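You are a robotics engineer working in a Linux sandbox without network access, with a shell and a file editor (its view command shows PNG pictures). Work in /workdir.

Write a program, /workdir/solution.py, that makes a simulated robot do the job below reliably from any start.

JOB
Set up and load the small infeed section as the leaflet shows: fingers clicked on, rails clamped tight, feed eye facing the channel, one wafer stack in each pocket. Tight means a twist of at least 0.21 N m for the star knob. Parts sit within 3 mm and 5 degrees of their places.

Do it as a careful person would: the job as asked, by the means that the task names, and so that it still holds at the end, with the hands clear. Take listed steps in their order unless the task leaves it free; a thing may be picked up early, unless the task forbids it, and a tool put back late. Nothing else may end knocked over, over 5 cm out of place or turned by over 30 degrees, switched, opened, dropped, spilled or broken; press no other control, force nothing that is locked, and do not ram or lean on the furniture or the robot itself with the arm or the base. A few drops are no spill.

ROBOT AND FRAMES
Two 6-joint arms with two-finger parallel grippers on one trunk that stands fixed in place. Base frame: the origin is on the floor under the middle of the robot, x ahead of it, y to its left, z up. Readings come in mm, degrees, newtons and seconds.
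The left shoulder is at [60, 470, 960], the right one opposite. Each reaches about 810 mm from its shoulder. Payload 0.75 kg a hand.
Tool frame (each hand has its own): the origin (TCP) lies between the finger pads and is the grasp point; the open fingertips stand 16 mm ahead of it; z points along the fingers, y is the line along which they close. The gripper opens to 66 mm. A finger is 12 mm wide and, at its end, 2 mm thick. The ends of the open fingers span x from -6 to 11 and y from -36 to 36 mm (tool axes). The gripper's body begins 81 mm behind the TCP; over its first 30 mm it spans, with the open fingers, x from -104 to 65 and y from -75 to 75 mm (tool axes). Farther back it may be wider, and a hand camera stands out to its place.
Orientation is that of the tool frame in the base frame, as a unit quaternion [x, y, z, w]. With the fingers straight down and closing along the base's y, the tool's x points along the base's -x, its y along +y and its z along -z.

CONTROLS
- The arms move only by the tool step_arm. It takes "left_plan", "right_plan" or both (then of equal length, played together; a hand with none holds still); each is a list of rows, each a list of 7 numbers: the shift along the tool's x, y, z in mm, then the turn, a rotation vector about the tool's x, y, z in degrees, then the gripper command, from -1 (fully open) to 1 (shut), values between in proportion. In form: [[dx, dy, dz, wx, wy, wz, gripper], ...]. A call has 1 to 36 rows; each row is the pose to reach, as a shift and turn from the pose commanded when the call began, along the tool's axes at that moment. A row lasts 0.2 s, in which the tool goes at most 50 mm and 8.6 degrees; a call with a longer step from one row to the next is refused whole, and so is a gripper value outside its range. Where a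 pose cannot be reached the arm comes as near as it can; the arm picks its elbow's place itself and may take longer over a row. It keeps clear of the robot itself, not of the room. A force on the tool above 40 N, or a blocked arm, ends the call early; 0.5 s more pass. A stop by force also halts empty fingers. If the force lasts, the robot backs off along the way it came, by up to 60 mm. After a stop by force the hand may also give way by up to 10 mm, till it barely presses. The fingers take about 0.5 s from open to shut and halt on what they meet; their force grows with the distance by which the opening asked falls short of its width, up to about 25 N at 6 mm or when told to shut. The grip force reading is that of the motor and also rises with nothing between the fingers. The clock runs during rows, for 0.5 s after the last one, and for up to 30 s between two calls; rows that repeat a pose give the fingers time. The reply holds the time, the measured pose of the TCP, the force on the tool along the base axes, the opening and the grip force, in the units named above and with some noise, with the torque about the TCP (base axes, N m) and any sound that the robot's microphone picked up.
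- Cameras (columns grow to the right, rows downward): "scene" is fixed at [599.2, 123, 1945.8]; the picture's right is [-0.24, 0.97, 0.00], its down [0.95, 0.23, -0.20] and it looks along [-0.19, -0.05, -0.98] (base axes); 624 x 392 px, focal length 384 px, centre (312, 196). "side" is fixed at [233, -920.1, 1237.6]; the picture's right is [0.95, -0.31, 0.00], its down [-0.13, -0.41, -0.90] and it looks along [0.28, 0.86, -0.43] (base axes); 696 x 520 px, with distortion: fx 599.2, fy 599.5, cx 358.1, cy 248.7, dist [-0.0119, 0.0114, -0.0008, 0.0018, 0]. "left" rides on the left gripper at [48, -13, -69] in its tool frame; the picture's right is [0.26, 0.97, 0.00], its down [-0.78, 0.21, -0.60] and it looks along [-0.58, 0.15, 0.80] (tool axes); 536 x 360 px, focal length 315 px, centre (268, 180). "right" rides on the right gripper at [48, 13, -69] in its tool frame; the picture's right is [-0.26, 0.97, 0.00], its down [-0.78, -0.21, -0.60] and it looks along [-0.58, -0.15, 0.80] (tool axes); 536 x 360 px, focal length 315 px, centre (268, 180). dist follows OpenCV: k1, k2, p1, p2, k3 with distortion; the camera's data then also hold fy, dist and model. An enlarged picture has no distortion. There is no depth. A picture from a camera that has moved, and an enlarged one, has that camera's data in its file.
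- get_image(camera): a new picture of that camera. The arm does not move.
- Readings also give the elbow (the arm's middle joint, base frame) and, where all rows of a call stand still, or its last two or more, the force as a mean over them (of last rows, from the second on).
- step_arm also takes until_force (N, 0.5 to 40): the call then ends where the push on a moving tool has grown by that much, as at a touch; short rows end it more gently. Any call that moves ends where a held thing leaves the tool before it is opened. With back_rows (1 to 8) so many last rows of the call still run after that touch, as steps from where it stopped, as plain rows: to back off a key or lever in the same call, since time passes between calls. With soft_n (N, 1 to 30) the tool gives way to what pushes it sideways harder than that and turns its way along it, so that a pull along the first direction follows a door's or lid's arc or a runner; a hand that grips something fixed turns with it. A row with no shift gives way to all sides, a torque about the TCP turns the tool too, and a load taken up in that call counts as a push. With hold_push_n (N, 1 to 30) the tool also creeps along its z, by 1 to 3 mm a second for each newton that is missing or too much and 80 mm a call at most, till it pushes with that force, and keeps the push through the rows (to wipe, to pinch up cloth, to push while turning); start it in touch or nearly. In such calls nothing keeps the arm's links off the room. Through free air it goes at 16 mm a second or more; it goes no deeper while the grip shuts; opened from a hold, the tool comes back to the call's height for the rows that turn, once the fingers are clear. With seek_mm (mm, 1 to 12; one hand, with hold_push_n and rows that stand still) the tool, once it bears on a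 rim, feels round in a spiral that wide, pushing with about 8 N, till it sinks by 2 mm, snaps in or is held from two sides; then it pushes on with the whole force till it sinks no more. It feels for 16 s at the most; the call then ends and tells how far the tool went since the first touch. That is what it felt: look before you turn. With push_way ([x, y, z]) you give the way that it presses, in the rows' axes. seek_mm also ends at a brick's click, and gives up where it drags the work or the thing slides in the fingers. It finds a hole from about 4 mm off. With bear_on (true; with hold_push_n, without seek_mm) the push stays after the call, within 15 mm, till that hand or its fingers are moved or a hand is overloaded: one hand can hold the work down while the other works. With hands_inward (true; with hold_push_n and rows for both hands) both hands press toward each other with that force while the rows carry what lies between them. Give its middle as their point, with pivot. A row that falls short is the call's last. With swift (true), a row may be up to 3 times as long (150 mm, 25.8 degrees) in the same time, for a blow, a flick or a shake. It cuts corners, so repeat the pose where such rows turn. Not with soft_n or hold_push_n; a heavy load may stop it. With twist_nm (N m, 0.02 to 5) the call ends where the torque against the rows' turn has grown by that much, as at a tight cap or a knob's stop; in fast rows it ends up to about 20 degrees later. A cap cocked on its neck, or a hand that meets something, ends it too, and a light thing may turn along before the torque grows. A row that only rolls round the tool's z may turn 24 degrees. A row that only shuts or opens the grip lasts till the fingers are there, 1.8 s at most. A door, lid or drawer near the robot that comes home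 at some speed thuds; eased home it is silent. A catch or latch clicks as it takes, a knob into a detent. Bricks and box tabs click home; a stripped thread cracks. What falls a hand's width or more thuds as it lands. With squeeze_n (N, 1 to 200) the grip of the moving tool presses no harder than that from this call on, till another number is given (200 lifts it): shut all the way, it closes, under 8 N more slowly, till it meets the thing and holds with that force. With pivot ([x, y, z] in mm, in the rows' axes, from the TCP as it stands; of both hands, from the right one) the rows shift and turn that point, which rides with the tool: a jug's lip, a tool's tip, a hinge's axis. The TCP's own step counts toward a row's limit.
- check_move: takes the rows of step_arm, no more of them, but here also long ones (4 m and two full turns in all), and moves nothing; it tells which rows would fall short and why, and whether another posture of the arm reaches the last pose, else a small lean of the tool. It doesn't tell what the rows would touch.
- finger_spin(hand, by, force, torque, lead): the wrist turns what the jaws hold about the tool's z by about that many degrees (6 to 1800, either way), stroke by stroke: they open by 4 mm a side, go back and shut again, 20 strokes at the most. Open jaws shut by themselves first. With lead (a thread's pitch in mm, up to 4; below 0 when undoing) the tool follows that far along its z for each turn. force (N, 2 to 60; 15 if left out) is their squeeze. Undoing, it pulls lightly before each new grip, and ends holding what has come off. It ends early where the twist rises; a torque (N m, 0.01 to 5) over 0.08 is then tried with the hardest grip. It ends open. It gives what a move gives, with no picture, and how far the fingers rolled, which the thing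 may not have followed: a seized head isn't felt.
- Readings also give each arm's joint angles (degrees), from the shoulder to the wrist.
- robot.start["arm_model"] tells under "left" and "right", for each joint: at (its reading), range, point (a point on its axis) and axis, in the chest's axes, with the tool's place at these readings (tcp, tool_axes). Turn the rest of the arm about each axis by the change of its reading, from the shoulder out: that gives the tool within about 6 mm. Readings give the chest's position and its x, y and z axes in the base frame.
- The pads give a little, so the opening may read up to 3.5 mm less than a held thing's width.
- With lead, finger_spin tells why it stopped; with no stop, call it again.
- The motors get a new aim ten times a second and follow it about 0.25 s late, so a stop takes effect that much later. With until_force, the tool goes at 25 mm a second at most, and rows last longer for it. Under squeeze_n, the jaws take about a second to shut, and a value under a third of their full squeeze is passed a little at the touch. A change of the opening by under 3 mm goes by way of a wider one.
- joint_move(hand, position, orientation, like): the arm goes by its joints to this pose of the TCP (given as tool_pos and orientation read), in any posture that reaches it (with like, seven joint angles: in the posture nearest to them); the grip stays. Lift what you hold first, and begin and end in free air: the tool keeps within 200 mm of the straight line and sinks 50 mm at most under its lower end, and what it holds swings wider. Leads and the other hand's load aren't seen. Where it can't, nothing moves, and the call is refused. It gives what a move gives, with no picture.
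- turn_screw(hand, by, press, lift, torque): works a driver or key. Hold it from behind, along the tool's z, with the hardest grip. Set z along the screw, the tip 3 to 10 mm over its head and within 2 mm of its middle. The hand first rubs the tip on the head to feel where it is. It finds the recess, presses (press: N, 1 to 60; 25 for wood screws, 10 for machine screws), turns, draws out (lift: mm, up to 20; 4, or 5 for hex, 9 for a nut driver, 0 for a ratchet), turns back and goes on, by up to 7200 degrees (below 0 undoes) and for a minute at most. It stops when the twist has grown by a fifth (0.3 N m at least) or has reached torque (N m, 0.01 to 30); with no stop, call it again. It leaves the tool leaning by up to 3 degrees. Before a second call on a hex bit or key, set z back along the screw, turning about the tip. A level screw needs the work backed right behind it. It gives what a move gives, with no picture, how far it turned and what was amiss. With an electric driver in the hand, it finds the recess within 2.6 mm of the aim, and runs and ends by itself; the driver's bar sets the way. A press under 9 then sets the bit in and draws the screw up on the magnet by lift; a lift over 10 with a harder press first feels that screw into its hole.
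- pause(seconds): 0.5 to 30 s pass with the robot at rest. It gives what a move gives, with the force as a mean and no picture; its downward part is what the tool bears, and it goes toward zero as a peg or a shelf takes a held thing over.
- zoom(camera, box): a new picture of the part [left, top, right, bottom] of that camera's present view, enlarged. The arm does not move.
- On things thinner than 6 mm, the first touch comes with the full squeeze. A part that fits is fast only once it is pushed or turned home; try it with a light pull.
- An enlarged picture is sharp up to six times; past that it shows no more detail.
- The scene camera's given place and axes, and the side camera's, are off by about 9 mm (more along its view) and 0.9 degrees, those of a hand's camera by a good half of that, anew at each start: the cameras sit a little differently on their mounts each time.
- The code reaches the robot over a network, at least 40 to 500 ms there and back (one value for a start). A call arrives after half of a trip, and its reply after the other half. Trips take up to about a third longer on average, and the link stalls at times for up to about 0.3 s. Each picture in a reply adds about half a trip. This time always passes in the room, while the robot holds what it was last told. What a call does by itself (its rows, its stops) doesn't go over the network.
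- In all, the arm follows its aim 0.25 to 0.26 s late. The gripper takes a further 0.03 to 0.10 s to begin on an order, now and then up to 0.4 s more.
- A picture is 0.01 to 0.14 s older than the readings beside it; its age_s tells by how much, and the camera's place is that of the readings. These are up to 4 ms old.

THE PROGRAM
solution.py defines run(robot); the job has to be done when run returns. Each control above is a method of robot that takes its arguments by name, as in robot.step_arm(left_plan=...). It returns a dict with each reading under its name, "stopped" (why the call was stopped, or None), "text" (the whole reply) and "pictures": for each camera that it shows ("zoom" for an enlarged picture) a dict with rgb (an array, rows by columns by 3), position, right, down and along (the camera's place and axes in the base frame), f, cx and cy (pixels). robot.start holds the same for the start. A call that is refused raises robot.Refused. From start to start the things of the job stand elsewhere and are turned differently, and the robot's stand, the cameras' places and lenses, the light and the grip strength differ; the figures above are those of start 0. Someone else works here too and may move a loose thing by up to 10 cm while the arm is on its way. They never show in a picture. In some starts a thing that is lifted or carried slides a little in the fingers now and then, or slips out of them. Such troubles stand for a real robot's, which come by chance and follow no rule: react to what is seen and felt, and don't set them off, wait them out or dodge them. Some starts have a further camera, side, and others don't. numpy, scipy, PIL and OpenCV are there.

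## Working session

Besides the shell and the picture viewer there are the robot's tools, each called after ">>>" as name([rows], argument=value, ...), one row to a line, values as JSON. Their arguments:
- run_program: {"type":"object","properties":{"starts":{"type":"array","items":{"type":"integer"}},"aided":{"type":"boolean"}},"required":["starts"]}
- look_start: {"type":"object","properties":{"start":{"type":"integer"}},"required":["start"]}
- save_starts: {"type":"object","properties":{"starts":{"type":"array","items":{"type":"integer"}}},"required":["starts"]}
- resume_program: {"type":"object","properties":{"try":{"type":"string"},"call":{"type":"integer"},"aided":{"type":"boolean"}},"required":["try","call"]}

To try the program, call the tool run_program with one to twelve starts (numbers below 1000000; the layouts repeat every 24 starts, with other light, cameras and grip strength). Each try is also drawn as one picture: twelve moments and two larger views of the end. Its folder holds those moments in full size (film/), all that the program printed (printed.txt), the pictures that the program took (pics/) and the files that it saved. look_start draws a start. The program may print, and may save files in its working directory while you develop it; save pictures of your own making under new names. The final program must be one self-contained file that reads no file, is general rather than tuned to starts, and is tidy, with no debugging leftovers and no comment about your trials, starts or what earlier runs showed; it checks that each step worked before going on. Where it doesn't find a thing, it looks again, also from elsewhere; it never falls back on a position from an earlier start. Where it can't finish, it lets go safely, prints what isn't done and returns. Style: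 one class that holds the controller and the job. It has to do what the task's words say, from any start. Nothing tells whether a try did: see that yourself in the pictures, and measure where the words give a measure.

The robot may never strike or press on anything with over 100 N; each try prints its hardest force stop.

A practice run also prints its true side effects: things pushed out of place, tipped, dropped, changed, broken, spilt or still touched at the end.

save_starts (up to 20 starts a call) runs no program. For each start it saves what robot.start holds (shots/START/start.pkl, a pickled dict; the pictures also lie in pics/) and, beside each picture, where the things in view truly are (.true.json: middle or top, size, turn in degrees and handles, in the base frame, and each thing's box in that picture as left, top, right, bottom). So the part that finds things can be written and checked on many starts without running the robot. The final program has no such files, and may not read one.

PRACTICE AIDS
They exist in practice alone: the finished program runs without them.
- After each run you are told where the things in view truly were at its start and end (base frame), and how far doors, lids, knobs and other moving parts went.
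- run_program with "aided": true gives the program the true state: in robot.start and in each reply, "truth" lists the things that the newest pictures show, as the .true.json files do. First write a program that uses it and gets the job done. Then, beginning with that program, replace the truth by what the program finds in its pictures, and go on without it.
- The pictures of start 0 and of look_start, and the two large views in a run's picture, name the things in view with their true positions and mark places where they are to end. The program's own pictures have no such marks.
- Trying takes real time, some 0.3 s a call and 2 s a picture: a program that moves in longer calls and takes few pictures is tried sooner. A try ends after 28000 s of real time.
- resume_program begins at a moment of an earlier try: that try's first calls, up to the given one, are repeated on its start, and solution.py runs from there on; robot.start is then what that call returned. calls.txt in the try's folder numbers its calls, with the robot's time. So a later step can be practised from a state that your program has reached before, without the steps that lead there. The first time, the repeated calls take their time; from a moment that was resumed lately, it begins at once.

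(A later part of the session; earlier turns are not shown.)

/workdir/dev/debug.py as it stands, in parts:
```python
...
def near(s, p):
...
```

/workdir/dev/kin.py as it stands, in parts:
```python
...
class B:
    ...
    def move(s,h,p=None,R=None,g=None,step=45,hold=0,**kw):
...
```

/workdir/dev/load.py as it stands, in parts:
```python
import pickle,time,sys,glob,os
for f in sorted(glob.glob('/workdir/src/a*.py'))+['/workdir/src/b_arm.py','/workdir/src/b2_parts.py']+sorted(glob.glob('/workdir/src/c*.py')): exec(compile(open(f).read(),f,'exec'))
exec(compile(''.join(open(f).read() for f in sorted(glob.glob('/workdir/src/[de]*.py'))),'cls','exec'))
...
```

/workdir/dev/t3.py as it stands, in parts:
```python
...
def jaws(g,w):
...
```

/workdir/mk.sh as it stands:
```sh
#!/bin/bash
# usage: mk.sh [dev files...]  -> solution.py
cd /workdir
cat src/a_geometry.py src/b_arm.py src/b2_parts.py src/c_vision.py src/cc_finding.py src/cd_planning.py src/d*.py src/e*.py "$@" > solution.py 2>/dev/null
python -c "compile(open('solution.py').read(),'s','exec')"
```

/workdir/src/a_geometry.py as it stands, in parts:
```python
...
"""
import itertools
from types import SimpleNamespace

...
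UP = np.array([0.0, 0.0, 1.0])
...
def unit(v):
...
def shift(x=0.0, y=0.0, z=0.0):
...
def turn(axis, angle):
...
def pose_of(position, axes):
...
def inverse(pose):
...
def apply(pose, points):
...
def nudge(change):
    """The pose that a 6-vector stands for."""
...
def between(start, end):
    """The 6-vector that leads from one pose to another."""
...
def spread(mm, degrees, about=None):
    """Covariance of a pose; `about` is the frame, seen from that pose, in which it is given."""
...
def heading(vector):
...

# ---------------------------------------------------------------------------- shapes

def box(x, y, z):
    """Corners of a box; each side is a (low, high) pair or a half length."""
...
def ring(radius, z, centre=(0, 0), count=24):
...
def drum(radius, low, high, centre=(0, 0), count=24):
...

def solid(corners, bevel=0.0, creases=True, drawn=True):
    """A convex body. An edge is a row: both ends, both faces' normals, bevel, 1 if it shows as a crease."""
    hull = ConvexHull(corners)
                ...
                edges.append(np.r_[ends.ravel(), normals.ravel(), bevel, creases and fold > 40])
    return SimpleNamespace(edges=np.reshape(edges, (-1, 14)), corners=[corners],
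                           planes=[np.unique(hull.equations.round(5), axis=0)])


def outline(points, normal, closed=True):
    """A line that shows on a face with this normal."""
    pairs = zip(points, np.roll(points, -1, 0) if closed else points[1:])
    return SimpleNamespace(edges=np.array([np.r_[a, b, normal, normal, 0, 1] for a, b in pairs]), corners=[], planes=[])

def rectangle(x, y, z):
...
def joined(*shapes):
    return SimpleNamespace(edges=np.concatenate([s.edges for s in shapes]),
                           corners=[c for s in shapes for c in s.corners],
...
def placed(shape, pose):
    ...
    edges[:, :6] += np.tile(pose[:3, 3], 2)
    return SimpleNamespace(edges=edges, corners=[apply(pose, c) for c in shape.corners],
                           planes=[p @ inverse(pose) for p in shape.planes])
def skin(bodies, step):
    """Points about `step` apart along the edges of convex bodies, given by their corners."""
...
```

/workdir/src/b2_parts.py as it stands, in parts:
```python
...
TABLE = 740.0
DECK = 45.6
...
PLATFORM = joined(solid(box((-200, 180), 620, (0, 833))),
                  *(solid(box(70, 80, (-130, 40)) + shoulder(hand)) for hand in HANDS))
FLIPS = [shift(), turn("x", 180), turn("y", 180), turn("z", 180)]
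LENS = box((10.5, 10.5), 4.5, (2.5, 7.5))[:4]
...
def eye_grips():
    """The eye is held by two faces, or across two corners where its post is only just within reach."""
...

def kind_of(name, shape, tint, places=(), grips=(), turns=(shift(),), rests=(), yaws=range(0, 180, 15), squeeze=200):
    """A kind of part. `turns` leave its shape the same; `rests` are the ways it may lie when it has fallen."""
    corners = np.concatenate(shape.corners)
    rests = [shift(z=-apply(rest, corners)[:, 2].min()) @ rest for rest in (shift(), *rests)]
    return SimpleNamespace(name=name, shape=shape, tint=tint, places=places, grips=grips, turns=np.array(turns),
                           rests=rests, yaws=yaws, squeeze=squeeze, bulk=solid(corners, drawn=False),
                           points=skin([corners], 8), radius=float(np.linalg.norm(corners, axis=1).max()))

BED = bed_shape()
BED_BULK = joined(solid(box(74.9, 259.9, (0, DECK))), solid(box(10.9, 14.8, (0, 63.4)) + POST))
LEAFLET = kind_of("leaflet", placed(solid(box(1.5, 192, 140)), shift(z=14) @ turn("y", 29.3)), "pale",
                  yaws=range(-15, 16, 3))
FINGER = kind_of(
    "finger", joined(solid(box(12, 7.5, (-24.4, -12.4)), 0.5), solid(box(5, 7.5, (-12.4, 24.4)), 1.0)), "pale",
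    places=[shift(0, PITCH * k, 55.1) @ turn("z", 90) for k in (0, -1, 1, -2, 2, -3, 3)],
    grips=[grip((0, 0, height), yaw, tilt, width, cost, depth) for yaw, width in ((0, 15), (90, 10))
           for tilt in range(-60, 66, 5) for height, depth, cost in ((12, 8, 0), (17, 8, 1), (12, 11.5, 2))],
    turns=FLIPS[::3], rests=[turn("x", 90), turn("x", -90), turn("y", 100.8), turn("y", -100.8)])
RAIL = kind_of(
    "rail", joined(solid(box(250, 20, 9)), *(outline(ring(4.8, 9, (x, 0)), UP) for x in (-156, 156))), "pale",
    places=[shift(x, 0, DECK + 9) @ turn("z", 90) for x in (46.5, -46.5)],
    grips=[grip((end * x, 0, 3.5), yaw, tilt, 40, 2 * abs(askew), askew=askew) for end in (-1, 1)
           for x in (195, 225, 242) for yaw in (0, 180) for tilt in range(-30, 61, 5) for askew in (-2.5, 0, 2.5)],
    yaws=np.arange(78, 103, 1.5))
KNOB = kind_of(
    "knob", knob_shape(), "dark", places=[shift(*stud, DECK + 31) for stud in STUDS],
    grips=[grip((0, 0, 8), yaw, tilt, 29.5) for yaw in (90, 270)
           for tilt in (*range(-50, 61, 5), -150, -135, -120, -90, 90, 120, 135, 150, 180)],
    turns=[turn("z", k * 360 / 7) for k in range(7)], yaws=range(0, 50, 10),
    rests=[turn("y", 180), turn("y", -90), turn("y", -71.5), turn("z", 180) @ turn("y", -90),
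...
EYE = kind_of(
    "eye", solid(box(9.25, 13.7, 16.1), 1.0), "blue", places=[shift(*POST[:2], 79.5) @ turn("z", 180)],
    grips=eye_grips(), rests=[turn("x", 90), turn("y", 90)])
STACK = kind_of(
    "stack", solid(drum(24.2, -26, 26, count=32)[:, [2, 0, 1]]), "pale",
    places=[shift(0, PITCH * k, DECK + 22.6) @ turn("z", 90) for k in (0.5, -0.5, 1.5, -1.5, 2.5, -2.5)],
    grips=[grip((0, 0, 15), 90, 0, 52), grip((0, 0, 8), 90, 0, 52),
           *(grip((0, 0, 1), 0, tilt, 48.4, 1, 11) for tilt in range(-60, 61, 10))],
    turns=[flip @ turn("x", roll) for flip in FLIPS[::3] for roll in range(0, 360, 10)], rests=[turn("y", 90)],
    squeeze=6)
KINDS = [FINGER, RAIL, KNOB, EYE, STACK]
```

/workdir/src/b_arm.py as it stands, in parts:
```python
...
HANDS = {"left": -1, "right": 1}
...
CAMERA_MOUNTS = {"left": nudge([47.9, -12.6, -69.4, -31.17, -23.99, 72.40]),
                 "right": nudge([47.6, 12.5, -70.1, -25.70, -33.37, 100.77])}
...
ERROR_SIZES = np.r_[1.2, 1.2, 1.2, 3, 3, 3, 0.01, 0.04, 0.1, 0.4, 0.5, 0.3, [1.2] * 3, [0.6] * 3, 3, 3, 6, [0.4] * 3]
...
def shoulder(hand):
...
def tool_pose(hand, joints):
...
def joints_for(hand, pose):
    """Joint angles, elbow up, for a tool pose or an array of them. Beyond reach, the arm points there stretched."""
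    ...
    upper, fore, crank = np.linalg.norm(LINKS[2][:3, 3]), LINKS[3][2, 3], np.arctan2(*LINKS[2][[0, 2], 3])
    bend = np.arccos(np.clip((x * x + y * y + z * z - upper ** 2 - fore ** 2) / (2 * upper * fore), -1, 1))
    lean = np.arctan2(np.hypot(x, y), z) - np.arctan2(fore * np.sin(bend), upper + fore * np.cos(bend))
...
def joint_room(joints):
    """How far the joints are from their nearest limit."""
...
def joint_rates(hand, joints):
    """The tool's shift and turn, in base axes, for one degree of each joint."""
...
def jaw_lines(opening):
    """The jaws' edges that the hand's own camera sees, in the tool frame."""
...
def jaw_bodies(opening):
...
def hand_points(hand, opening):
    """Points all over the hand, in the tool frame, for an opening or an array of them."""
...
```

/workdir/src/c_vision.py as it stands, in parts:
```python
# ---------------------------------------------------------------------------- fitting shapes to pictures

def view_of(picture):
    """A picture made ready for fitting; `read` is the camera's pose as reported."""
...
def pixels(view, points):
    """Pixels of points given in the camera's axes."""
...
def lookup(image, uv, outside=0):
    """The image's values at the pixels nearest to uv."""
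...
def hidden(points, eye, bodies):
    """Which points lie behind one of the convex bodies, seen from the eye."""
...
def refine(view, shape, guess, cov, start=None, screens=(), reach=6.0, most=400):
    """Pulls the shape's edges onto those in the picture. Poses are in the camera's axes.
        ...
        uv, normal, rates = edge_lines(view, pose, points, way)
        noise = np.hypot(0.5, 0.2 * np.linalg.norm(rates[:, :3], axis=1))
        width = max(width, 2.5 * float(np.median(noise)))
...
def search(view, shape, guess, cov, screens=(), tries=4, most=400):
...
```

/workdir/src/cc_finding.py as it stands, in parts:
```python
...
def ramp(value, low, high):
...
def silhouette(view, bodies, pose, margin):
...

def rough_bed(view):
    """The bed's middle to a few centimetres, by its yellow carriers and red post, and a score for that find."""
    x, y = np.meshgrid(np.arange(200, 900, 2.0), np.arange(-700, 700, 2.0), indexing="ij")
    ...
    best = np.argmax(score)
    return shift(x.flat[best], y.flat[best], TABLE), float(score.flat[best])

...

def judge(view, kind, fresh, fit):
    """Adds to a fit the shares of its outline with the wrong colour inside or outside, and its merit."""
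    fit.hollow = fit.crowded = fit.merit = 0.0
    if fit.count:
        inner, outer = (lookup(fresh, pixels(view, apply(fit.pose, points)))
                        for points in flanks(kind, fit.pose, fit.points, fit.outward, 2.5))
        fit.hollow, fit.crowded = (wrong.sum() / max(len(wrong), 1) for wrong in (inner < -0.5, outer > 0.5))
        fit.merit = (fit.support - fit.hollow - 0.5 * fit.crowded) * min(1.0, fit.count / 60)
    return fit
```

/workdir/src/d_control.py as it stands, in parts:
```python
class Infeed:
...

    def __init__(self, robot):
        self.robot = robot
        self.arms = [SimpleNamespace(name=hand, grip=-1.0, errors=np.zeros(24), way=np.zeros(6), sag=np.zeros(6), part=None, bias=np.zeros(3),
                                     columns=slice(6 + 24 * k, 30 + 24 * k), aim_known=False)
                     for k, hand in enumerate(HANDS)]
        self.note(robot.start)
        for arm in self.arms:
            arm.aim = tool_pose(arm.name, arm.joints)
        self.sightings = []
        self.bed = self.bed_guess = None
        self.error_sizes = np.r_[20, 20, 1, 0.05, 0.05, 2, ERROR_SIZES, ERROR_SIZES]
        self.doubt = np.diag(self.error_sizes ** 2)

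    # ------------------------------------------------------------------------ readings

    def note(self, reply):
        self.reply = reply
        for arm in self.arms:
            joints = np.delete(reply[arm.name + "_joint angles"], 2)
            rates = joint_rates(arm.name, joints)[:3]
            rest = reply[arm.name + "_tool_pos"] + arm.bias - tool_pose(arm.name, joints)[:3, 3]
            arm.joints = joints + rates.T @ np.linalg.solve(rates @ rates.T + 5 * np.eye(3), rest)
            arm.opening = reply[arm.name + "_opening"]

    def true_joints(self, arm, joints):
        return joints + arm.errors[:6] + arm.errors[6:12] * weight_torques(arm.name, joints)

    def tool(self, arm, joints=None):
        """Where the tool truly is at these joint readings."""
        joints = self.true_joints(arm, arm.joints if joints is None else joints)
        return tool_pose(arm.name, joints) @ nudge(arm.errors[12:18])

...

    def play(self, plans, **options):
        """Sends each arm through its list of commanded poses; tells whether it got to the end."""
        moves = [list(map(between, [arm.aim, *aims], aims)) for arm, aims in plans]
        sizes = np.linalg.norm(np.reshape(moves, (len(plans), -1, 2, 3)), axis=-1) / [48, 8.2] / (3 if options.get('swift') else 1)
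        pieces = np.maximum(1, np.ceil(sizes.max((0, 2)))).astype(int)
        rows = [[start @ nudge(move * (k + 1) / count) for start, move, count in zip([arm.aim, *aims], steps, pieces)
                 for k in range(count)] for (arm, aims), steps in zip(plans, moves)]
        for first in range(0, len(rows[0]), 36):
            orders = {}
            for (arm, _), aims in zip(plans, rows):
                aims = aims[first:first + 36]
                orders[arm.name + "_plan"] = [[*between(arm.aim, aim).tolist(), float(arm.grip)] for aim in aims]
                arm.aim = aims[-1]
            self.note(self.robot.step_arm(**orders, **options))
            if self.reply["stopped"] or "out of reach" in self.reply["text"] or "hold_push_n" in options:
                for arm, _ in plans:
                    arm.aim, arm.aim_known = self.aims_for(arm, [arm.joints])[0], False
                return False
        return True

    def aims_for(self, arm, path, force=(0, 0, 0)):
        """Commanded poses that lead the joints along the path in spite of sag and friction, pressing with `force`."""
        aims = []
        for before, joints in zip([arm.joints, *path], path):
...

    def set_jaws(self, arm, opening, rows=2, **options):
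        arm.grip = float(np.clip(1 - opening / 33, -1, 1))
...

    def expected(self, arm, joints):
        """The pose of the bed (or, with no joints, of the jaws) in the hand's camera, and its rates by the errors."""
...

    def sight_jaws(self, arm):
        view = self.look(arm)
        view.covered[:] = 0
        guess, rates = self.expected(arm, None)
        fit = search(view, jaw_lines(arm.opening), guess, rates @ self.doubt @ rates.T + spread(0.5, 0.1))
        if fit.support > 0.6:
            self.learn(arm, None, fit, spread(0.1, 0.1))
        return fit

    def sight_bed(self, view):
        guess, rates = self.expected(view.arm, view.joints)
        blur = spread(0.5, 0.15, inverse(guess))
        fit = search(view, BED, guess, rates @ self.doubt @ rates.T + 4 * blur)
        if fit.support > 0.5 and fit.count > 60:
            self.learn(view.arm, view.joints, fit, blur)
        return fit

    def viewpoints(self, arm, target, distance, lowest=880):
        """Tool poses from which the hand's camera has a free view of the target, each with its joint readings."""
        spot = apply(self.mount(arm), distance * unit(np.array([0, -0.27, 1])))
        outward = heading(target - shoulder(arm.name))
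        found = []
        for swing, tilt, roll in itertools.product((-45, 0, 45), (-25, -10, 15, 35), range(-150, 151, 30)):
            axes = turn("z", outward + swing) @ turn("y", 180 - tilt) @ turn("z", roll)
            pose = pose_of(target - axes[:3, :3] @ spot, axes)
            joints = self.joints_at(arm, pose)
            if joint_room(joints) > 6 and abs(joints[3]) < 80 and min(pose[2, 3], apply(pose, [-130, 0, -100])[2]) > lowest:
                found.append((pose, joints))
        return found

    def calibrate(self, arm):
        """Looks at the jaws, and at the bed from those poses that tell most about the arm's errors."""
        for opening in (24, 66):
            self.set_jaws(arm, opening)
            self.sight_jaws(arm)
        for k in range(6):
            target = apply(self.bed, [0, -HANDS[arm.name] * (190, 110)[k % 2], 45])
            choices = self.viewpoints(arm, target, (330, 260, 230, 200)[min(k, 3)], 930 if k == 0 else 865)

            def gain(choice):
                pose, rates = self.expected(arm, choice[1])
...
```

View /workdir/tmp/m1.png

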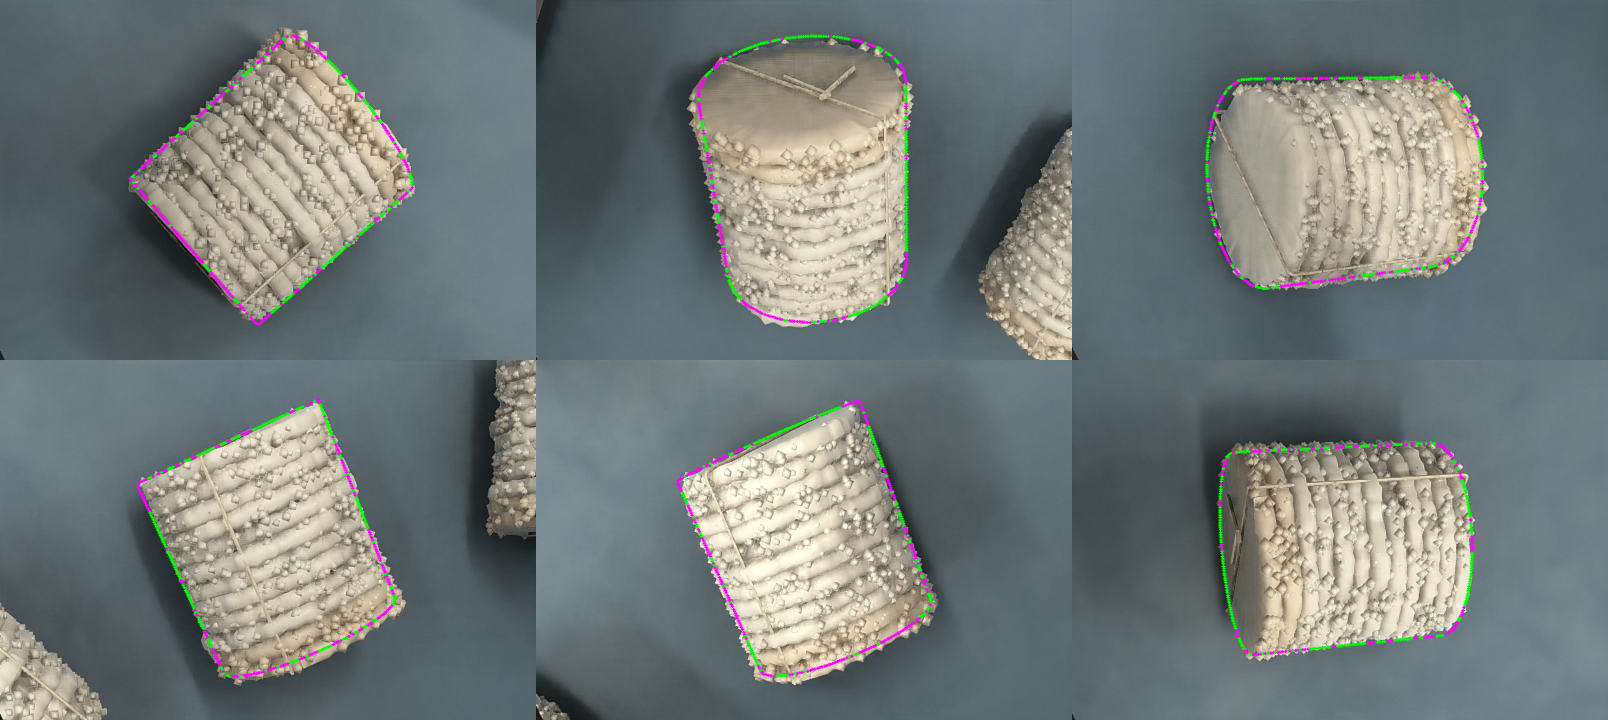

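```bash
cd /workdir && python - <<'E'
p='/workdir/src/a_geometry.py'; s=open(p).read()
s=s.replace('''def solid(corners, bevel=0.0, creases=True, drawn=True):
    """A convex body. An edge is a row: both ends, both faces' normals, bevel, 1 if it shows as a crease."""''','''def solid(corners, bevel=0.0, creases=True, drawn=True, rough=0.2):
    """A convex body, true to about `rough` mm.

    An edge is a row: both ends, both faces' normals, its bevel, and 1 if it shows as a crease.
    """''').replace("corners=[corners],\n","corners=[corners], rough=rough,\n")
s=s.replace('''    return SimpleNamespace(edges=np.array([np.r_[a, b, normal, normal, 0, 1] for a, b in pairs]), corners=[], planes=[])''','''    edges = np.array([np.r_[a, b, normal, normal, 0, 1] for a, b in pairs])
    return SimpleNamespace(edges=edges, corners=[], planes=[], rough=0.2)''')
s=s.replace("edges=np.concatenate([s.edges for s in shapes]),","edges=np.concatenate([s.edges for s in shapes]), rough=max(s.rough for s in shapes),")
s=s.replace("corners=[apply(pose, c) for c in shape.corners],","corners=[apply(pose, c) for c in shape.corners], rough=shape.rough,")
open(p,'w').write(s)
p='/workdir/src/c_vision.py'; s=open(p).read()
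s=s.replace("np.hypot(0.5, 0.2 * np.linalg.norm","np.hypot(0.5, shape.rough * np.linalg.norm"); open(p,'w').write(s)
p='/workdir/src/b2_parts.py'; s=open(p).read()
s=s.replace("solid(drum(24.2, -26, 26, count=32)[:, [2, 0, 1]])","solid(drum(24, -25.7, 25.7)[:, [2, 0, 1]], creases=False, rough=0.6)").replace("solid(box(1.5, 192, 140))","solid(box(1.5, 192, 140), rough=1.5)")
s=s.replace("grips=grips, turns=np.array(turns),\n                           rests=rests, yaws=yaws, squeeze=squeeze, bulk=solid(corners, drawn=False),\n                           points=skin([corners], 8), radius","grips=grips, turns=np.array(turns),\n                           rests=rests, yaws=yaws, squeeze=squeeze, points=skin([corners], 8),\n                           radius").replace('rests=[turn("x", 90), turn("y", 90)])','rests=[turn("x", 90), turn("y", -90)])')
open(p,'w').write(s)
p='/workdir/src/b_arm.py'; s=open(p).read()
s=s.replace("/ (2 * upper * fore), -1, 1))","/ (2 * upper * fore), -1, 0.993))"); open(p,'w').write(s)
E
cat > src/cd_planning.py <<'E'
# ---------------------------------------------------------------------------- room and reach

MAP_CORNER, MAP_SIZE = np.array([0, -760]), np.array([1050, 1520])
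MARGINS = (0, 2, 3, 5, 8, 22)
MARGIN_COSTS = np.array([40, 8, 4, 2, 1, 0.5])
DETOUR_COST = 7.0  # of setting a part down to take it anew
HOPELESS = 150.0


def height_map(bodies):
    """The height of the highest of these bodies over each square millimetre; rows go with y."""
    heights = np.full(MAP_SIZE[::-1], TABLE, np.float32)
    for corners, planes in zip(bodies.corners, bodies.planes):
        cells = np.rint(corners[:, :2] - MAP_CORNER).astype(np.int32)
        low, high = np.clip([cells.min(0), cells.max(0) + 1], 0, MAP_SIZE)
        region = heights[low[1]:high[1], low[0]:high[0]]
        if region.size:
            inside = np.zeros(region.shape, np.uint8)
            cv2.fillConvexPoly(inside, cv2.convexHull((cells - low).astype(np.int32)), 1)
            x, y = (np.arange(low[k], high[k]) + MAP_CORNER[k] for k in (0, 1))
            top = np.min([-(a * x + b * y[:, None] + d) / c for a, b, c, d in planes if c > 0.1], axis=0)
            region[:] = np.maximum(region, inside * top)
    return heights


def ground_of(bodies):
    """Height maps of the bodies, grown by each of the margins; only the widest also keeps off the table."""
    heights = height_map(bodies)
    grown = [cv2.dilate(heights, np.ones((2 * margin + 1,) * 2, np.uint8)) for margin in MARGINS]
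    return cv2.merge([layer + np.float32(0.7 * margin) * ((layer > TABLE) | (margin == MARGINS[-1]))
                      for layer, margin in zip(grown, MARGINS)])


def under(ground, points):
    cells = np.clip(np.rint(points[..., :2]) - MAP_CORNER, 0, MAP_SIZE - 1).astype(int)
    return ground[cells[..., 1], cells[..., 0]]


def lack(ground, points):
    """By how much these points would have to rise to keep each of the margins."""
    return (under(ground, points) - points[..., 2:]).max(-2)


def pose_costs(arm, ground, tools, openings):
    """How awkward each tool pose is, for want of reach or of room."""
    joints = joints_for(arm.name, tools @ inverse(nudge(arm.errors[12:18]))) - arm.errors[:6]
    room = joint_room(joints)
    costs = np.where(room > 0, 5 * ramp(room, 14, 0) ** 2 + 3 * (1 + tools[:, 2, 2]) ** 2, np.inf)
    costs += 0.6 * ((joints[:, [3, 5]] / 150) ** 2).sum(1)
    able = np.flatnonzero(room > 0)
    points = hand_points(arm.name, np.broadcast_to(openings, len(tools))[able])
    short = lack(ground, points @ tools[able, :3, :3].transpose(0, 2, 1) + tools[able, None, :3, 3])
    costs[able] += ramp(short, 0, 3) @ MARGIN_COSTS + 15 * np.maximum(short[:, 0] - 3, 0)
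    return costs


def holds(arm, ground, kind, pose):
    """For each grip, the cost and the tool pose of the arm's best way to hold a part that has this pose."""
    tools = (pose @ kind.turns)[:, None] @ np.array([g.pose for g in kind.grips])
    openings = np.broadcast_to([g.width + 6 for g in kind.grips], tools.shape[:2])
    slant = abs(tools[..., 2, 1])
    level = (slant < 0.2) & (tools[..., 2, 2] < -0.3)
    costs = np.full(level.shape, np.inf)
    costs[level] = pose_costs(arm, ground, tools[level], openings[level]) + 10 * slant[level]
    best = costs.argmin(0), np.arange(len(kind.grips))
    return costs[best] + [g.cost / 2 for g in kind.grips], tools[best]


def free_spots(ground, kind, spots, wish, count):
    """A few spots, out of those given and near the point `wish`, where a part can stand clear of all else."""
    heights = under(ground[..., 0], spots[:, None] + np.concatenate([ring(r, 0) for r in range(4, 70, 4)]))
    heights = heights.reshape(len(spots), -1, 24) - spots[:, None, 2:]
    rings = int(np.linalg.norm(kind.points[:, :2], axis=1).max() + 8) // 4
    level = abs(heights[:, :rings]).max((1, 2)) < 1.5
    costs = np.linalg.norm((spots - wish)[:, :2], axis=1) + 200 * (heights > 15).mean((1, 2)) + spots[:, 2]
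    chosen = []
    for spot in spots[level][np.argsort(costs[level])]:
        if len(chosen) < count and all(np.linalg.norm(spot - other) > 70 for other in chosen):
            chosen.append(spot)
    return chosen


E
python - <<'E'
p='/workdir/src/d_control.py'; s=open(p).read()
a=s.index('    def __init__'); b=s.index('    def true_joints')
s=s[:a]+'''    def __init__(self, robot):
        self.robot = robot
        self.arms = [SimpleNamespace(name=hand, jaws=-1.0, errors=np.zeros(24), columns=slice(6 + 24 * k, 30 + 24 * k),
                                     way=np.zeros(6), sag=np.zeros(6), bias=np.zeros(3), aim_known=False, resting=False,
                                     part=None, grip=None, hold=None, wide=None, hues=[], hue=np.zeros(3))
                     for k, hand in enumerate(HANDS)]
        self.heard = []
        self.note(robot.start)
        for arm in self.arms:
            arm.aim = tool_pose(arm.name, arm.joints)
        self.error_sizes = np.r_[20, 20, 1, 0.05, 0.05, 2, ERROR_SIZES, ERROR_SIZES]
        self.doubt = np.diag(self.error_sizes ** 2)
        self.sightings, self.parts = [], []
        self.bed = self.bed_guess = self.leaflet = self.table = None
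        self.ground = ground_of(solid(box(2000, 2000, (0, TABLE + 190))))

    # ------------------------------------------------------------------------ readings

    def note(self, reply):
        self.reply = reply
        for line in reply["text"].splitlines():
            if "heard" in line:
                self.heard += re.findall(r"snap|click|pop|thud|crack", line)
        for arm in self.arms:
            joints = np.delete(reply[arm.name + "_joint angles"], 2)
            rates = joint_rates(arm.name, joints)[:3]
            rest = reply[arm.name + "_tool_pos"] + arm.bias - tool_pose(arm.name, joints)[:3, 3]
            arm.joints = joints + rates.T @ np.linalg.solve(rates @ rates.T + 5 * np.eye(3), rest)
            arm.opening = reply[arm.name + "_opening"]

'''+s[b:]
a=s.index('    def play'); b=s.index('    def aims_for')
s=s[:a]+'''    def play(self, plans, **options):
        """Sends each arm through its list of commanded poses; tells whether it got to the end."""
        moves = [list(map(between, [arm.aim, *aims], aims)) for arm, aims in plans]
        longest = np.array([48, 8.2]) * (3 if options.get("swift") else 1)
        sizes = np.linalg.norm(np.reshape(moves, (len(plans), -1, 2, 3)), axis=-1) / longest
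        pieces = np.maximum(1, np.ceil(sizes.max((0, 2)))).astype(int)
        rows = [[start @ nudge(move * (k + 1) / count) for start, move, count in zip([arm.aim, *aims], steps, pieces)
                 for k in range(count)] for (arm, aims), steps in zip(plans, moves)]
        for first in range(0, len(rows[0]), 36):
            orders = {}
            for (arm, _), aims in zip(plans, rows):
                aims = aims[first:first + 36]
                orders[arm.name + "_plan"] = [[*between(arm.aim, aim).tolist(), arm.jaws] for aim in aims]
                arm.aim = aims[-1]
            self.note(self.robot.step_arm(**orders, **options))
            if self.reply["stopped"] or "out of reach" in self.reply["text"]:
                for arm, _ in plans:
                    arm.aim, arm.aim_known = tool_pose(arm.name, arm.joints), False
                    self.find_aim(arm)
                return False
        return True

'''+s[b:]
a=s.index('    def set_jaws'); b=s.index('    def expected')
s=s[:a]+'''    def set_jaws(self, arms, opening, rows=2, **options):
        """Sets the jaws' opening; with no rows they get there during the next move."""
        for arm in arms:
            arm.jaws = float(np.clip(1 - opening / 33, -1, 1))
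        if rows:
            self.play([(arm, [arm.aim] * rows) for arm in arms], **options)

    def lack(self, arm, pose):
        """By how much the hand, with what it holds, would have to rise from this pose to keep each margin."""
        points = hand_points(arm.name, [arm.opening, 33 * (1 - arm.jaws)]).reshape(-1, 3)
        if arm.part:
            points = np.r_[points, apply(arm.hold, arm.part.kind.points)]
        return lack(self.ground, apply(pose, points))

    def raised(self, arm, pose, margin):
        return shift(z=np.clip(self.lack(arm, pose)[MARGINS.index(margin)], 0, 90)) @ pose

    def way_to(self, arm, goal):
        """Joint readings that lead straight up, over all that stands about, and straight down to the goal."""
        here = self.tool(arm)
        ends = [self.raised(arm, pose, MARGINS[-1]) for pose in (here, goal)]
        first, last = (self.joints_at(arm, pose) for pose in ends)
        count = int(np.linalg.norm((last - first) * [1.6, 1.8, 1.5, 1, 1, 1]) / 8) + 1
        over, lifts = np.linspace(first, last, count + 1)[1:], np.zeros(count)
        for k in range(count - 1):
            while lifts[k] < 30 and self.lack(arm, self.tool(arm, over[k] - lifts[k] * np.eye(6)[1]))[-1] > 1:
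                lifts[k] += 1
        over[:-1, 1] -= (lifts - 2.5 * abs(np.subtract.outer(range(count), range(count)))).max(1)[:-1]
        rise = self.line(arm, here, ends[0], 15) if ends[0][2, 3] > here[2, 3] + 2 else []
        return [*rise, *over, *self.line(arm, ends[1], goal, 12)]

    def travel(self, arm, goal, alone=True):
        """Takes the tool to the goal; unless both hands are to work, the other one first goes to its rest."""
        for other in self.arms:
            if alone and other is not arm:
                self.rest(other)
        arm.resting = False
        self.find_aim(arm)
        for _ in range(3):
            arrived = self.follow((arm, self.way_to(arm, goal)))
            self.check_hold(arm)
            if arrived:
                return
        raise RuntimeError(f"the {arm.name} arm is held up")

    def rest(self, arm, swing=0.0):
        if not arm.resting or swing:
            self.travel(arm, self.tool(arm, np.array([swing, -15, 100, 0, 90, 0])), alone=False)
            arm.resting = True

    # ------------------------------------------------------------------------ looking

    def look(self, arm, at=None, size=100.0):
        """A picture from the hand's camera, enlarged to show `size` mm round the point `at`."""
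        if at is None:
            view = arm.wide = view_of(self.robot.get_image(camera=arm.name)["pictures"][arm.name])
        else:
            seen = apply(inverse(self.tool(arm) @ self.mount(arm)), at)
            half = arm.wide.size / 2 * np.clip(size * arm.wide.f / seen[2] / arm.wide.size[1], 1 / 6, 0.9)
            middle = np.clip(pixels(arm.wide, seen), half, arm.wide.size - half)
            frame = np.r_[middle - half, middle + half].astype(int).tolist()
            view = view_of(self.robot.zoom(camera=arm.name, box=frame)["pictures"]["zoom"])
        view.joints = joints_for(arm.name, view.read @ inverse(CAMERA_MOUNTS[arm.name]))
        miss = (tool_pose(arm.name, view.joints) - tool_pose(arm.name, arm.joints))[:3, 3]
        arm.joints, arm.bias = view.joints, arm.bias + 0.15 * np.clip(miss, -1, 1)
        view.arm, view.hue, view.pose = arm, arm.hue, self.tool(arm) @ self.mount(arm)
        view.covered = silhouette(view, jaw_bodies(arm.opening), inverse(self.mount(arm)), 1.0)
        return view

'''+s[b:]
a=s.index('    def sight_jaws')
s=s[:a]+'''    def sight_jaws(self, arm):
        view = self.look(arm)
        view.covered[:] = 0
        guess, rates = self.expected(arm, None)
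        fit = search(view, jaw_lines(arm.opening), guess, rates @ self.doubt @ rates.T + spread(0.5, 0.1))
        if fit.support > 0.6:
            self.learn(arm, None, fit, spread(0.1, 0.1))

    def sight_bed(self, view):
        """Learns from what the picture shows of the bed; tells whether the bed was there."""
        arm = view.arm
        parts = [(part, part.pose) for part in self.parts]
        if arm.part:
            parts.append((arm.part, self.tool(arm) @ arm.hold))
        bodies = [apply(pose, np.concatenate(part.kind.shape.corners)) for part, pose in parts]
        view = copy.copy(view)
        view.covered = view.covered | silhouette(view, bodies, inverse(view.pose), 3.0)
        guess, rates = self.expected(arm, view.joints)
        blur = spread(0.5, 0.15, inverse(guess))
        fit = search(view, BED, guess, rates @ self.doubt @ rates.T + 4 * blur)
        seen = fit.support > 0.5 and fit.count > 60
        if seen:
            self.learn(arm, view.joints, fit, blur)
        return seen

    def sight_table(self, view):
        """Notes the hue that the table round the bed has in this camera."""
        points = grid(self.bed[:3, 3], (200, 450), 20).reshape(-1, 3)
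        uv = pixels(view, apply(inverse(view.pose), points[shown(view, points, placed(BED_BULK, self.bed).planes)]))
        tones = np.log(np.array([lookup(view.rgb[..., k], uv) for k in range(3)]).T + 12)
        view.arm.hues += [tone - tone[1] for tone in tones if tone[2] > tone[0] + 0.05]
        if view.arm.hues:
            view.arm.hue = np.median(view.arm.hues, axis=0).astype(np.float32)

    def viewpoints(self, arm, target, distance, lowest=865):
        """Free tool poses from which the hand's camera looks at the target past the jaws."""
        spot = apply(self.mount(arm), distance * unit(np.array([0, -0.27, 1])))
        outward = heading(target - shoulder(arm.name))
        turns = (turn("z", outward + swing) @ turn("y", 180 - tilt) @ turn("z", roll)
                 for swing, tilt, roll in itertools.product((-45, 0, 45), (-25, -10, 15, 35), range(-150, 151, 30)))
        poses = np.array([pose_of(target - axes[:3, :3] @ spot, axes) for axes in turns])
        joints = joints_for(arm.name, poses) - arm.errors[:6]
        return [pose for pose in poses[(joint_room(joints) > 6) & (abs(joints[:, 3]) < 80)]
                if pose[2, 3] > lowest and self.lack(arm, pose)[-1] < -10]

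    def calibrate(self, arm):
        """Looks at the jaws, and at the bed from the poses that tell most of the arm's errors; gives the good views."""
        def gain(pose):
            bed, rates = self.expected(arm, self.joints_at(arm, pose))
            return np.linalg.slogdet(spread(0.7, 0.2, inverse(bed)) + rates @ self.doubt @ rates.T)[1]

        for opening in (24, 66):
            self.set_jaws([arm], opening)
            self.sight_jaws(arm)
        views, tried = [], []
        while len(views) < 6 and len(tried) < 3 + 2 * len(views):
            target = apply(self.bed, [0, -HANDS[arm.name] * (190, 110)[len(views) % 2], DECK])
            poses = self.viewpoints(arm, target, (330, 260, 230, 200)[min(len(views), 3)], 865 if views else 930)
            tried.append(max(poses, key=lambda pose: gain(pose) - 50 * is_near(pose, tried)))
            self.travel(arm, tried[-1])
            view = self.look(arm)
            if self.sight_bed(view):
                views.append(view)
        return views

'''
open(p,'w').write(s)
p='/workdir/src/a_geometry.py'; s=open(p).read()
s=s.replace("import itertools\n","import copy\nimport itertools\nimport re\n").replace('''

# ---------------------------------------------------------------------------- shapes''','''

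def is_near(pose, others):
    return any(np.linalg.norm(between(pose, other)) < 60 for other in others)


def nearest(poses, pose):
    """That one of the poses which is turned most like this one."""
    return max(poses, key=lambda other: (other[:3, :3] * pose[:3, :3]).sum())


# ---------------------------------------------------------------------------- shapes''')
open(p,'w').write(s)
E
cat > src/e1_survey.py <<'E'
    # ------------------------------------------------------------------------ finding the things

    def things(self, without=None):
        """All that is known to stand about, in base axes."""
        return joined(PLATFORM, placed(BED, self.bed), self.leaflet,
                      *(placed(part.kind.shape, part.pose) for part in self.parts if part is not without))

    def loose(self, kind):
        return [part for part in self.parts if part.kind is kind and part.place is None]

    def missing(self, kind):
        return len(kind.places) - sum(part.kind is kind for part in self.parts)

    def find_bed(self):
        """Finds the bed, calibrates both arms on it, and gives the views that were taken."""
        for camera, swing in (("scene", 0), ("scene", -80), ("left", 45), ("right", 45)):
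            for arm in self.arms:
                self.rest(arm, swing)
            view = view_of(self.robot.get_image(camera=camera)["pictures"][camera])
            view.pose = view.read
            self.bed = self.bed_guess = rough_bed(view)
            self.sightings, self.doubt = [], np.diag(self.error_sizes ** 2)
            for arm in self.arms:
                arm.errors, arm.resting = np.zeros(24), swing <= 0
            views = []
            for arm in self.arms:
                self.leaflet = placed(LEAFLET_ROOM, self.bed)
                self.ground = ground_of(joined(self.things(), PARTS_ROOM))
                views += self.calibrate(arm)
            if len(views) == 12 and np.median([seen.misfit for seen in self.sightings]) < 30:
                for view in views:
                    view.pose = self.tool(view.arm, view.joints) @ self.mount(view.arm)
                    self.sight_table(view)
                return views
        raise RuntimeError("the infeed bed was not found")

    def tour(self, targets, distance, points, facing, worth):
        """Goes from view to view, each time to that which shows most of the points still worth a look."""
        choices, shows, visited = [], [], []
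        for arm in self.arms:
            self.set_jaws([arm], 66, 0)
            view = copy.copy(arm.wide)
            view.covered = silhouette(view, jaw_bodies(66), inverse(self.mount(arm)), 3.0)
            cv2.rectangle(view.covered, (0, 0), tuple(view.size.tolist()), 1, 36)
            bodies = joined(PLATFORM, placed(BED_BULK, self.bed)).planes
            for pose in (pose for target in targets for pose in self.viewpoints(arm, target, distance)):
                view.pose = pose @ self.mount(arm)
                rays = view.pose[:3, 3] - points
                choices.append((arm, pose))
                shows.append(shown(view, points, bodies) * ramp(np.linalg.norm(rays, axis=1) / distance, 1.9, 1.4)
                             * ramp((unit(rays) * facing).sum(1), 0.3, 0.75))
        while choices:
            gains = [(show @ worth) * (0.3 if is_near(pose, visited) else 1) * (0.6 if arm.resting else 1)
                     / (1 + abs(joints_for(arm.name, pose) - arm.joints).max() / 400)
                     for show, (arm, pose) in zip(shows, choices)]
            (arm, pose), show = choices.pop(np.argmax(gains)), shows.pop(np.argmax(gains))
            visited.append(pose)
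            worth = worth * (1 - 0.85 * show)
            self.travel(arm, pose)
            view = self.look(arm)
            self.sight_bed(view)
            view.pose = self.tool(arm) @ self.mount(arm)
            yield view

    def find_leaflet(self, views):
        """Finds the leaflet, which the hands have to keep clear of, in all views so far and a few more."""
        points = grid(apply(self.bed, [170, 0, 40]), (40, 300), 40).reshape(-1, 3)
        targets = apply(self.bed, [[150, y, 40] for y in (-150, 0, 150)])
        spots = grid(apply(self.bed, [240, 0, 14]), (110, 160), 6).reshape(-1, 3)
        bed = placed(BED_BULK, self.bed)
        for count, view in enumerate(self.tour(targets, 400, points, unit(UP - [1, 0, 0]), np.ones(len(points)))):
            views.append(view)
            if count % 2 == 0:
                continue
            for each in views:
                each.hue = each.arm.hue
                each.covered |= silhouette(each, bed.corners, inverse(each.pose), 3.0)
            pose = likely_poses([(v, fresh_colour(v, LEAFLET, bed), ()) for v in views], LEAFLET, spots, slack=6)[0][1]
            fits = [refine(v, LEAFLET.shape, inverse(v.pose) @ pose, spread(3, 1)) for v in views]
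            if sum(fit.support * fit.count for fit in fits) > 0.55 * sum(fit.count for fit in fits) + 20:
                self.leaflet = placed(LEAFLET.shape, pose)
                return
            if count > 4:
                self.leaflet = placed(LEAFLET_ROOM, self.bed @ shift(x=60))
                return

    def screens(self, view, part, things):
        """The bodies that may hide some of the part, in the camera's axes."""
        return [planes @ view.pose for planes in things.planes
                if hidden(part.pose[None, :3, 3], view.pose[:3, 3], [planes - [0, 0, 0, part.kind.radius + 8]])[0]]

    def locate(self, arm, part):
        """Fits the part anew in an enlarged picture; tells whether it was there."""
        kind, things = part.kind, self.things(part)
        at = part.pose[:3, 3]
        if kind is RAIL:
            camera = inverse(self.tool(arm) @ self.mount(arm))
            at = max(apply(part.pose, [[-205, 0, 0], [205, 0, 0]]), key=lambda end: unit(apply(camera, end))[2])
        view = self.look(arm, at, 90 if kind.radius < 30 else 170)
        fresh, screens = fresh_colour(view, kind, things), self.screens(view, part, things)
        guesses = [part.pose]
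        if kind is not RAIL:
            spots = grid([*at[:2], apply(part.pose, kind.points)[:, 2].min()], 9, 1.5).reshape(-1, 3)
            guesses += [pose for _, pose in likely_poses([(view, fresh, screens)], kind, spots, part.fallen)[:4]]
        fits = []
        for guess in guesses:
            upright = pose_of([0, 0, 0], inverse(guess))
            doubt = spread((3, 3, 2), (6, 6, 8), upright) if part.fallen else spread((3, 3, 0.6), (0.3, 0.3, 8), upright)
            if kind is RAIL:
                doubt = spread((4, 3, 0.6), (0.3, 0.1, 0.8)) * (9 if part.fallen else 1)
            guess = inverse(view.pose) @ guess
            fit = (refine(view, kind.shape, guess, doubt, screens=screens, reach=2.5 * view.f / abs(guess[2, 3]))
                   if fits else search(view, kind.shape, guess, doubt, screens))
            fits.append(judge(view, kind, fresh, fit))
        best = max(fits, key=lambda fit: fit.merit + 0.04 * (fit is fits[0]))
        if best.merit < (0.4 if part.seen else 0.58):
            return False
        part.seen = True
        part.pose = nearest([view.pose @ best.pose @ flip for flip in kind.looks], part.pose)
        if kind is EYE:
            turn_eye(view, part, things)
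        return True

    def scan(self, view, middle, half, fallen):
        """Forgets the loose parts that the view shows to be gone, and notes the missing ones that it shows."""
        for part in [part for part in self.parts if part.place is None]:
            points = apply(part.pose, 0.5 * part.kind.points)
            points = points[shown(view, points, self.things(part).planes)]
            bare = lookup(tints(view)["table"], pixels(view, apply(inverse(view.pose), points)))
            if bare.sum() > 0.6 * len(part.kind.points):
                self.forget(part)
        for kind in (RAIL, STACK, EYE, KNOB, FINGER):
            things = self.things()
            fresh = fresh_colour(view, kind, things)
            groups = [grid(self.bed[:3, 3] - [200, 0, 0], (110, 200), 5).reshape(-1, 3)] * 2
            if kind is not RAIL:
                groups = patches(view, kind, fresh, grid(middle, half, 2))[:20] if self.missing(kind) else []
            for spots in groups:
                if not self.missing(kind):
                    break
                part = SimpleNamespace(kind=kind, pose=shift(*spots.mean(0)), place=None, fallen=fallen, seen=False,
                                       votes=np.zeros(4), trouble=0)
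                sight = view, fresh, self.screens(view, part, things)
                score, part.pose = likely_poses([sight], kind, spots, fallen, 4.5 if kind is RAIL else 2.0)[0]
                if score > 0.3 and not clashes(part, things) and self.locate(view.arm, part):
                    self.parts.append(part)
                    things = self.things()
                    fresh = fresh_colour(view, kind, things)

    def forget(self, part):
        self.parts = [other for other in self.parts if other is not part]

    def survey(self, near=None, fallen=False):
        """Looks for the missing parts, round the point `near` or else all over the table."""
        if near is None:
            middle, half, distance, most = self.bed[:3, 3] - [20, 0, 0], np.array([290, 600]), 330, 18
            targets = grid(middle, (170, 440), 145).reshape(-1, 3)
        else:
            middle, half, distance, most = np.array([*near[:2], TABLE]), np.array([150, 150]), 250, 4
            targets = np.r_[[middle], ring(70, TABLE, middle, 4)]
        self.ground = ground_of(joined(self.things(), PARTS_ROOM))
        points = grid(middle, half - 20, 25).reshape(-1, 3)
        worth = under(self.ground[..., 0], points) < TABLE + 60
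        worth = worth * np.exp(-0.7 * (((points - middle)[:, :2] / half) ** 2).sum(1))
        for view in itertools.islice(self.tour(targets, distance, points, UP, worth), most):
            self.scan(view, middle, half + (0 if near is None else 100), fallen)
            if not any(map(self.missing, KINDS)):
                return

    def find_lens(self, part):
        """Looks at the eye's wide faces until it is plain which of them has the lens."""
        points = np.concatenate([apply(part.pose @ flip, LENS) for flip in FLIPS[::3]])
        facing = np.repeat([part.pose[:3, 0], -part.pose[:3, 0]], len(LENS), axis=0)
        self.ground = ground_of(self.things())
        views = self.tour([part.pose[:3, 3]], 230, points, facing, np.ones(len(points)))
        for _ in range(4):
            if part.votes[0] > 0.5 or (not part.fallen and part.votes[0] - part.votes[3] > 0.3):
                return
            view = next(views, None)
            if view:
                self.locate(view.arm, part)

E
python - <<'E'
p='/workdir/src/cc_finding.py'; s=open(p).read()
s=s.replace('by its yellow carriers and red post, and a score for that find."""','by its yellow carriers and red post."""').replace("TABLE), float(score.flat[best])","TABLE)")
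s=s.replace('''def rough_bed''','''def fresh_colour(view, kind, things):
    """For each pixel: 1 for the part's colour where no known thing accounts for it, -1 for the bare table."""
    if things is not view.maps.get("things"):
        view.maps.update(things=things, known=silhouette(view, things.corners, inverse(view.pose), 2.0))
    own, table = tints(view)[kind.tint], tints(view)["table"]
    return (own * (1 - view.maps["known"]) - table - 0.4 * (1 - own - table)) * (1 - view.covered)


def rough_bed''')
a=s.index('def judge')
s=s[:a]+'''def judge(view, kind, fresh, fit):
    """Gives a fit its merit: the edges that it meets, less the wrong colours inside and outside its outline."""
    fit.merit = 0.0
    if fit.count:
        inner, outer = (pixels(view, apply(fit.pose, points))
                        for points in flanks(kind, fit.pose, fit.points, fit.outward, 2.5))
        own, hollow, crowded = (marks.sum() / max(len(marks), 1) for marks in (
            lookup(tints(view)[kind.tint], inner), lookup(fresh, inner) < -0.6, lookup(fresh, outer) > 0.5))
        fit.merit = (fit.support - hollow - 0.5 * crowded - max(0, 0.5 - own)) * min(1.0, fit.count / 70)
    return fit


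def clashes(part, things):
    """Whether the part would stand inside one of the things."""
    points = apply(part.pose, 0.7 * part.kind.points)
    return any((points @ planes[:, :3].T + planes[:, 3] < 0).all(1).mean() > 0.1 for planes in things.planes)


def turn_eye(view, part, things):
    """The eye's box looks alike in four ways; this takes the one that best suits where red was seen and not seen."""
    poses = [part.pose @ flip for flip in FLIPS]
    for k, pose in enumerate(poses):
        points = apply(pose, LENS)
        plain = shown(view, points, things.planes) * ramp(unit(view.pose[:3, 3] - points) @ pose[:3, 0], 0.15, 0.35)
        red = lookup(tints(view)["red"], pixels(view, apply(inverse(view.pose), points)))
        part.votes[k] += (plain * (2 * red - 0.6)).mean()
    best = np.argmax(part.votes + [(0.05 if part.fallen else 9) * pose[2, 2] for pose in poses])
    part.pose, part.votes = poses[best], part.votes[np.arange(4) ^ best]


'''
open(p,'w').write(s)
p='/workdir/src/b2_parts.py'; s=open(p).read()
s=s.replace('''def kind_of(name, shape, tint, places=(), grips=(), turns=(shift(),), rests=(), yaws=range(0, 180, 15), squeeze=200):
    """A kind of part. `turns` leave its shape the same; `rests` are the ways it may lie when it has fallen."""''','''def kind_of(name, shape, tint, places=(), grips=(), turns=FLIPS[:1], looks=None, rests=(), yaws=range(0, 180, 15),
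            squeeze=200):
    """A kind of part. `turns` leave it the same, `looks` leave its outline so; `rests` are how it may lie if fallen."""''').replace("rests=rests, yaws=yaws, squeeze","looks=looks or turns, rests=rests, yaws=yaws, squeeze").replace("grips=eye_grips(), ","grips=eye_grips(), looks=FLIPS, ")
s=s.replace('rests=[turn("y", 90)],\n    squeeze=6)','rests=[turn("y", 90)],\n    looks=FLIPS[::3], squeeze=6)')
s=s.replace("LEAFLET = kind_of","PARTS_ROOM = solid(box(2000, 2000, (0, TABLE + 52)))  # what the parts may fill as long as they aren't found\nLEAFLET_ROOM = solid(np.r_[rectangle((90, 400), 320, 0), rectangle((230, 400), 320, 265)])  # likewise, the leaflet\nLEAFLET = kind_of")
open(p,'w').write(s)
E
./mk.sh
```

```text
(no output)
```

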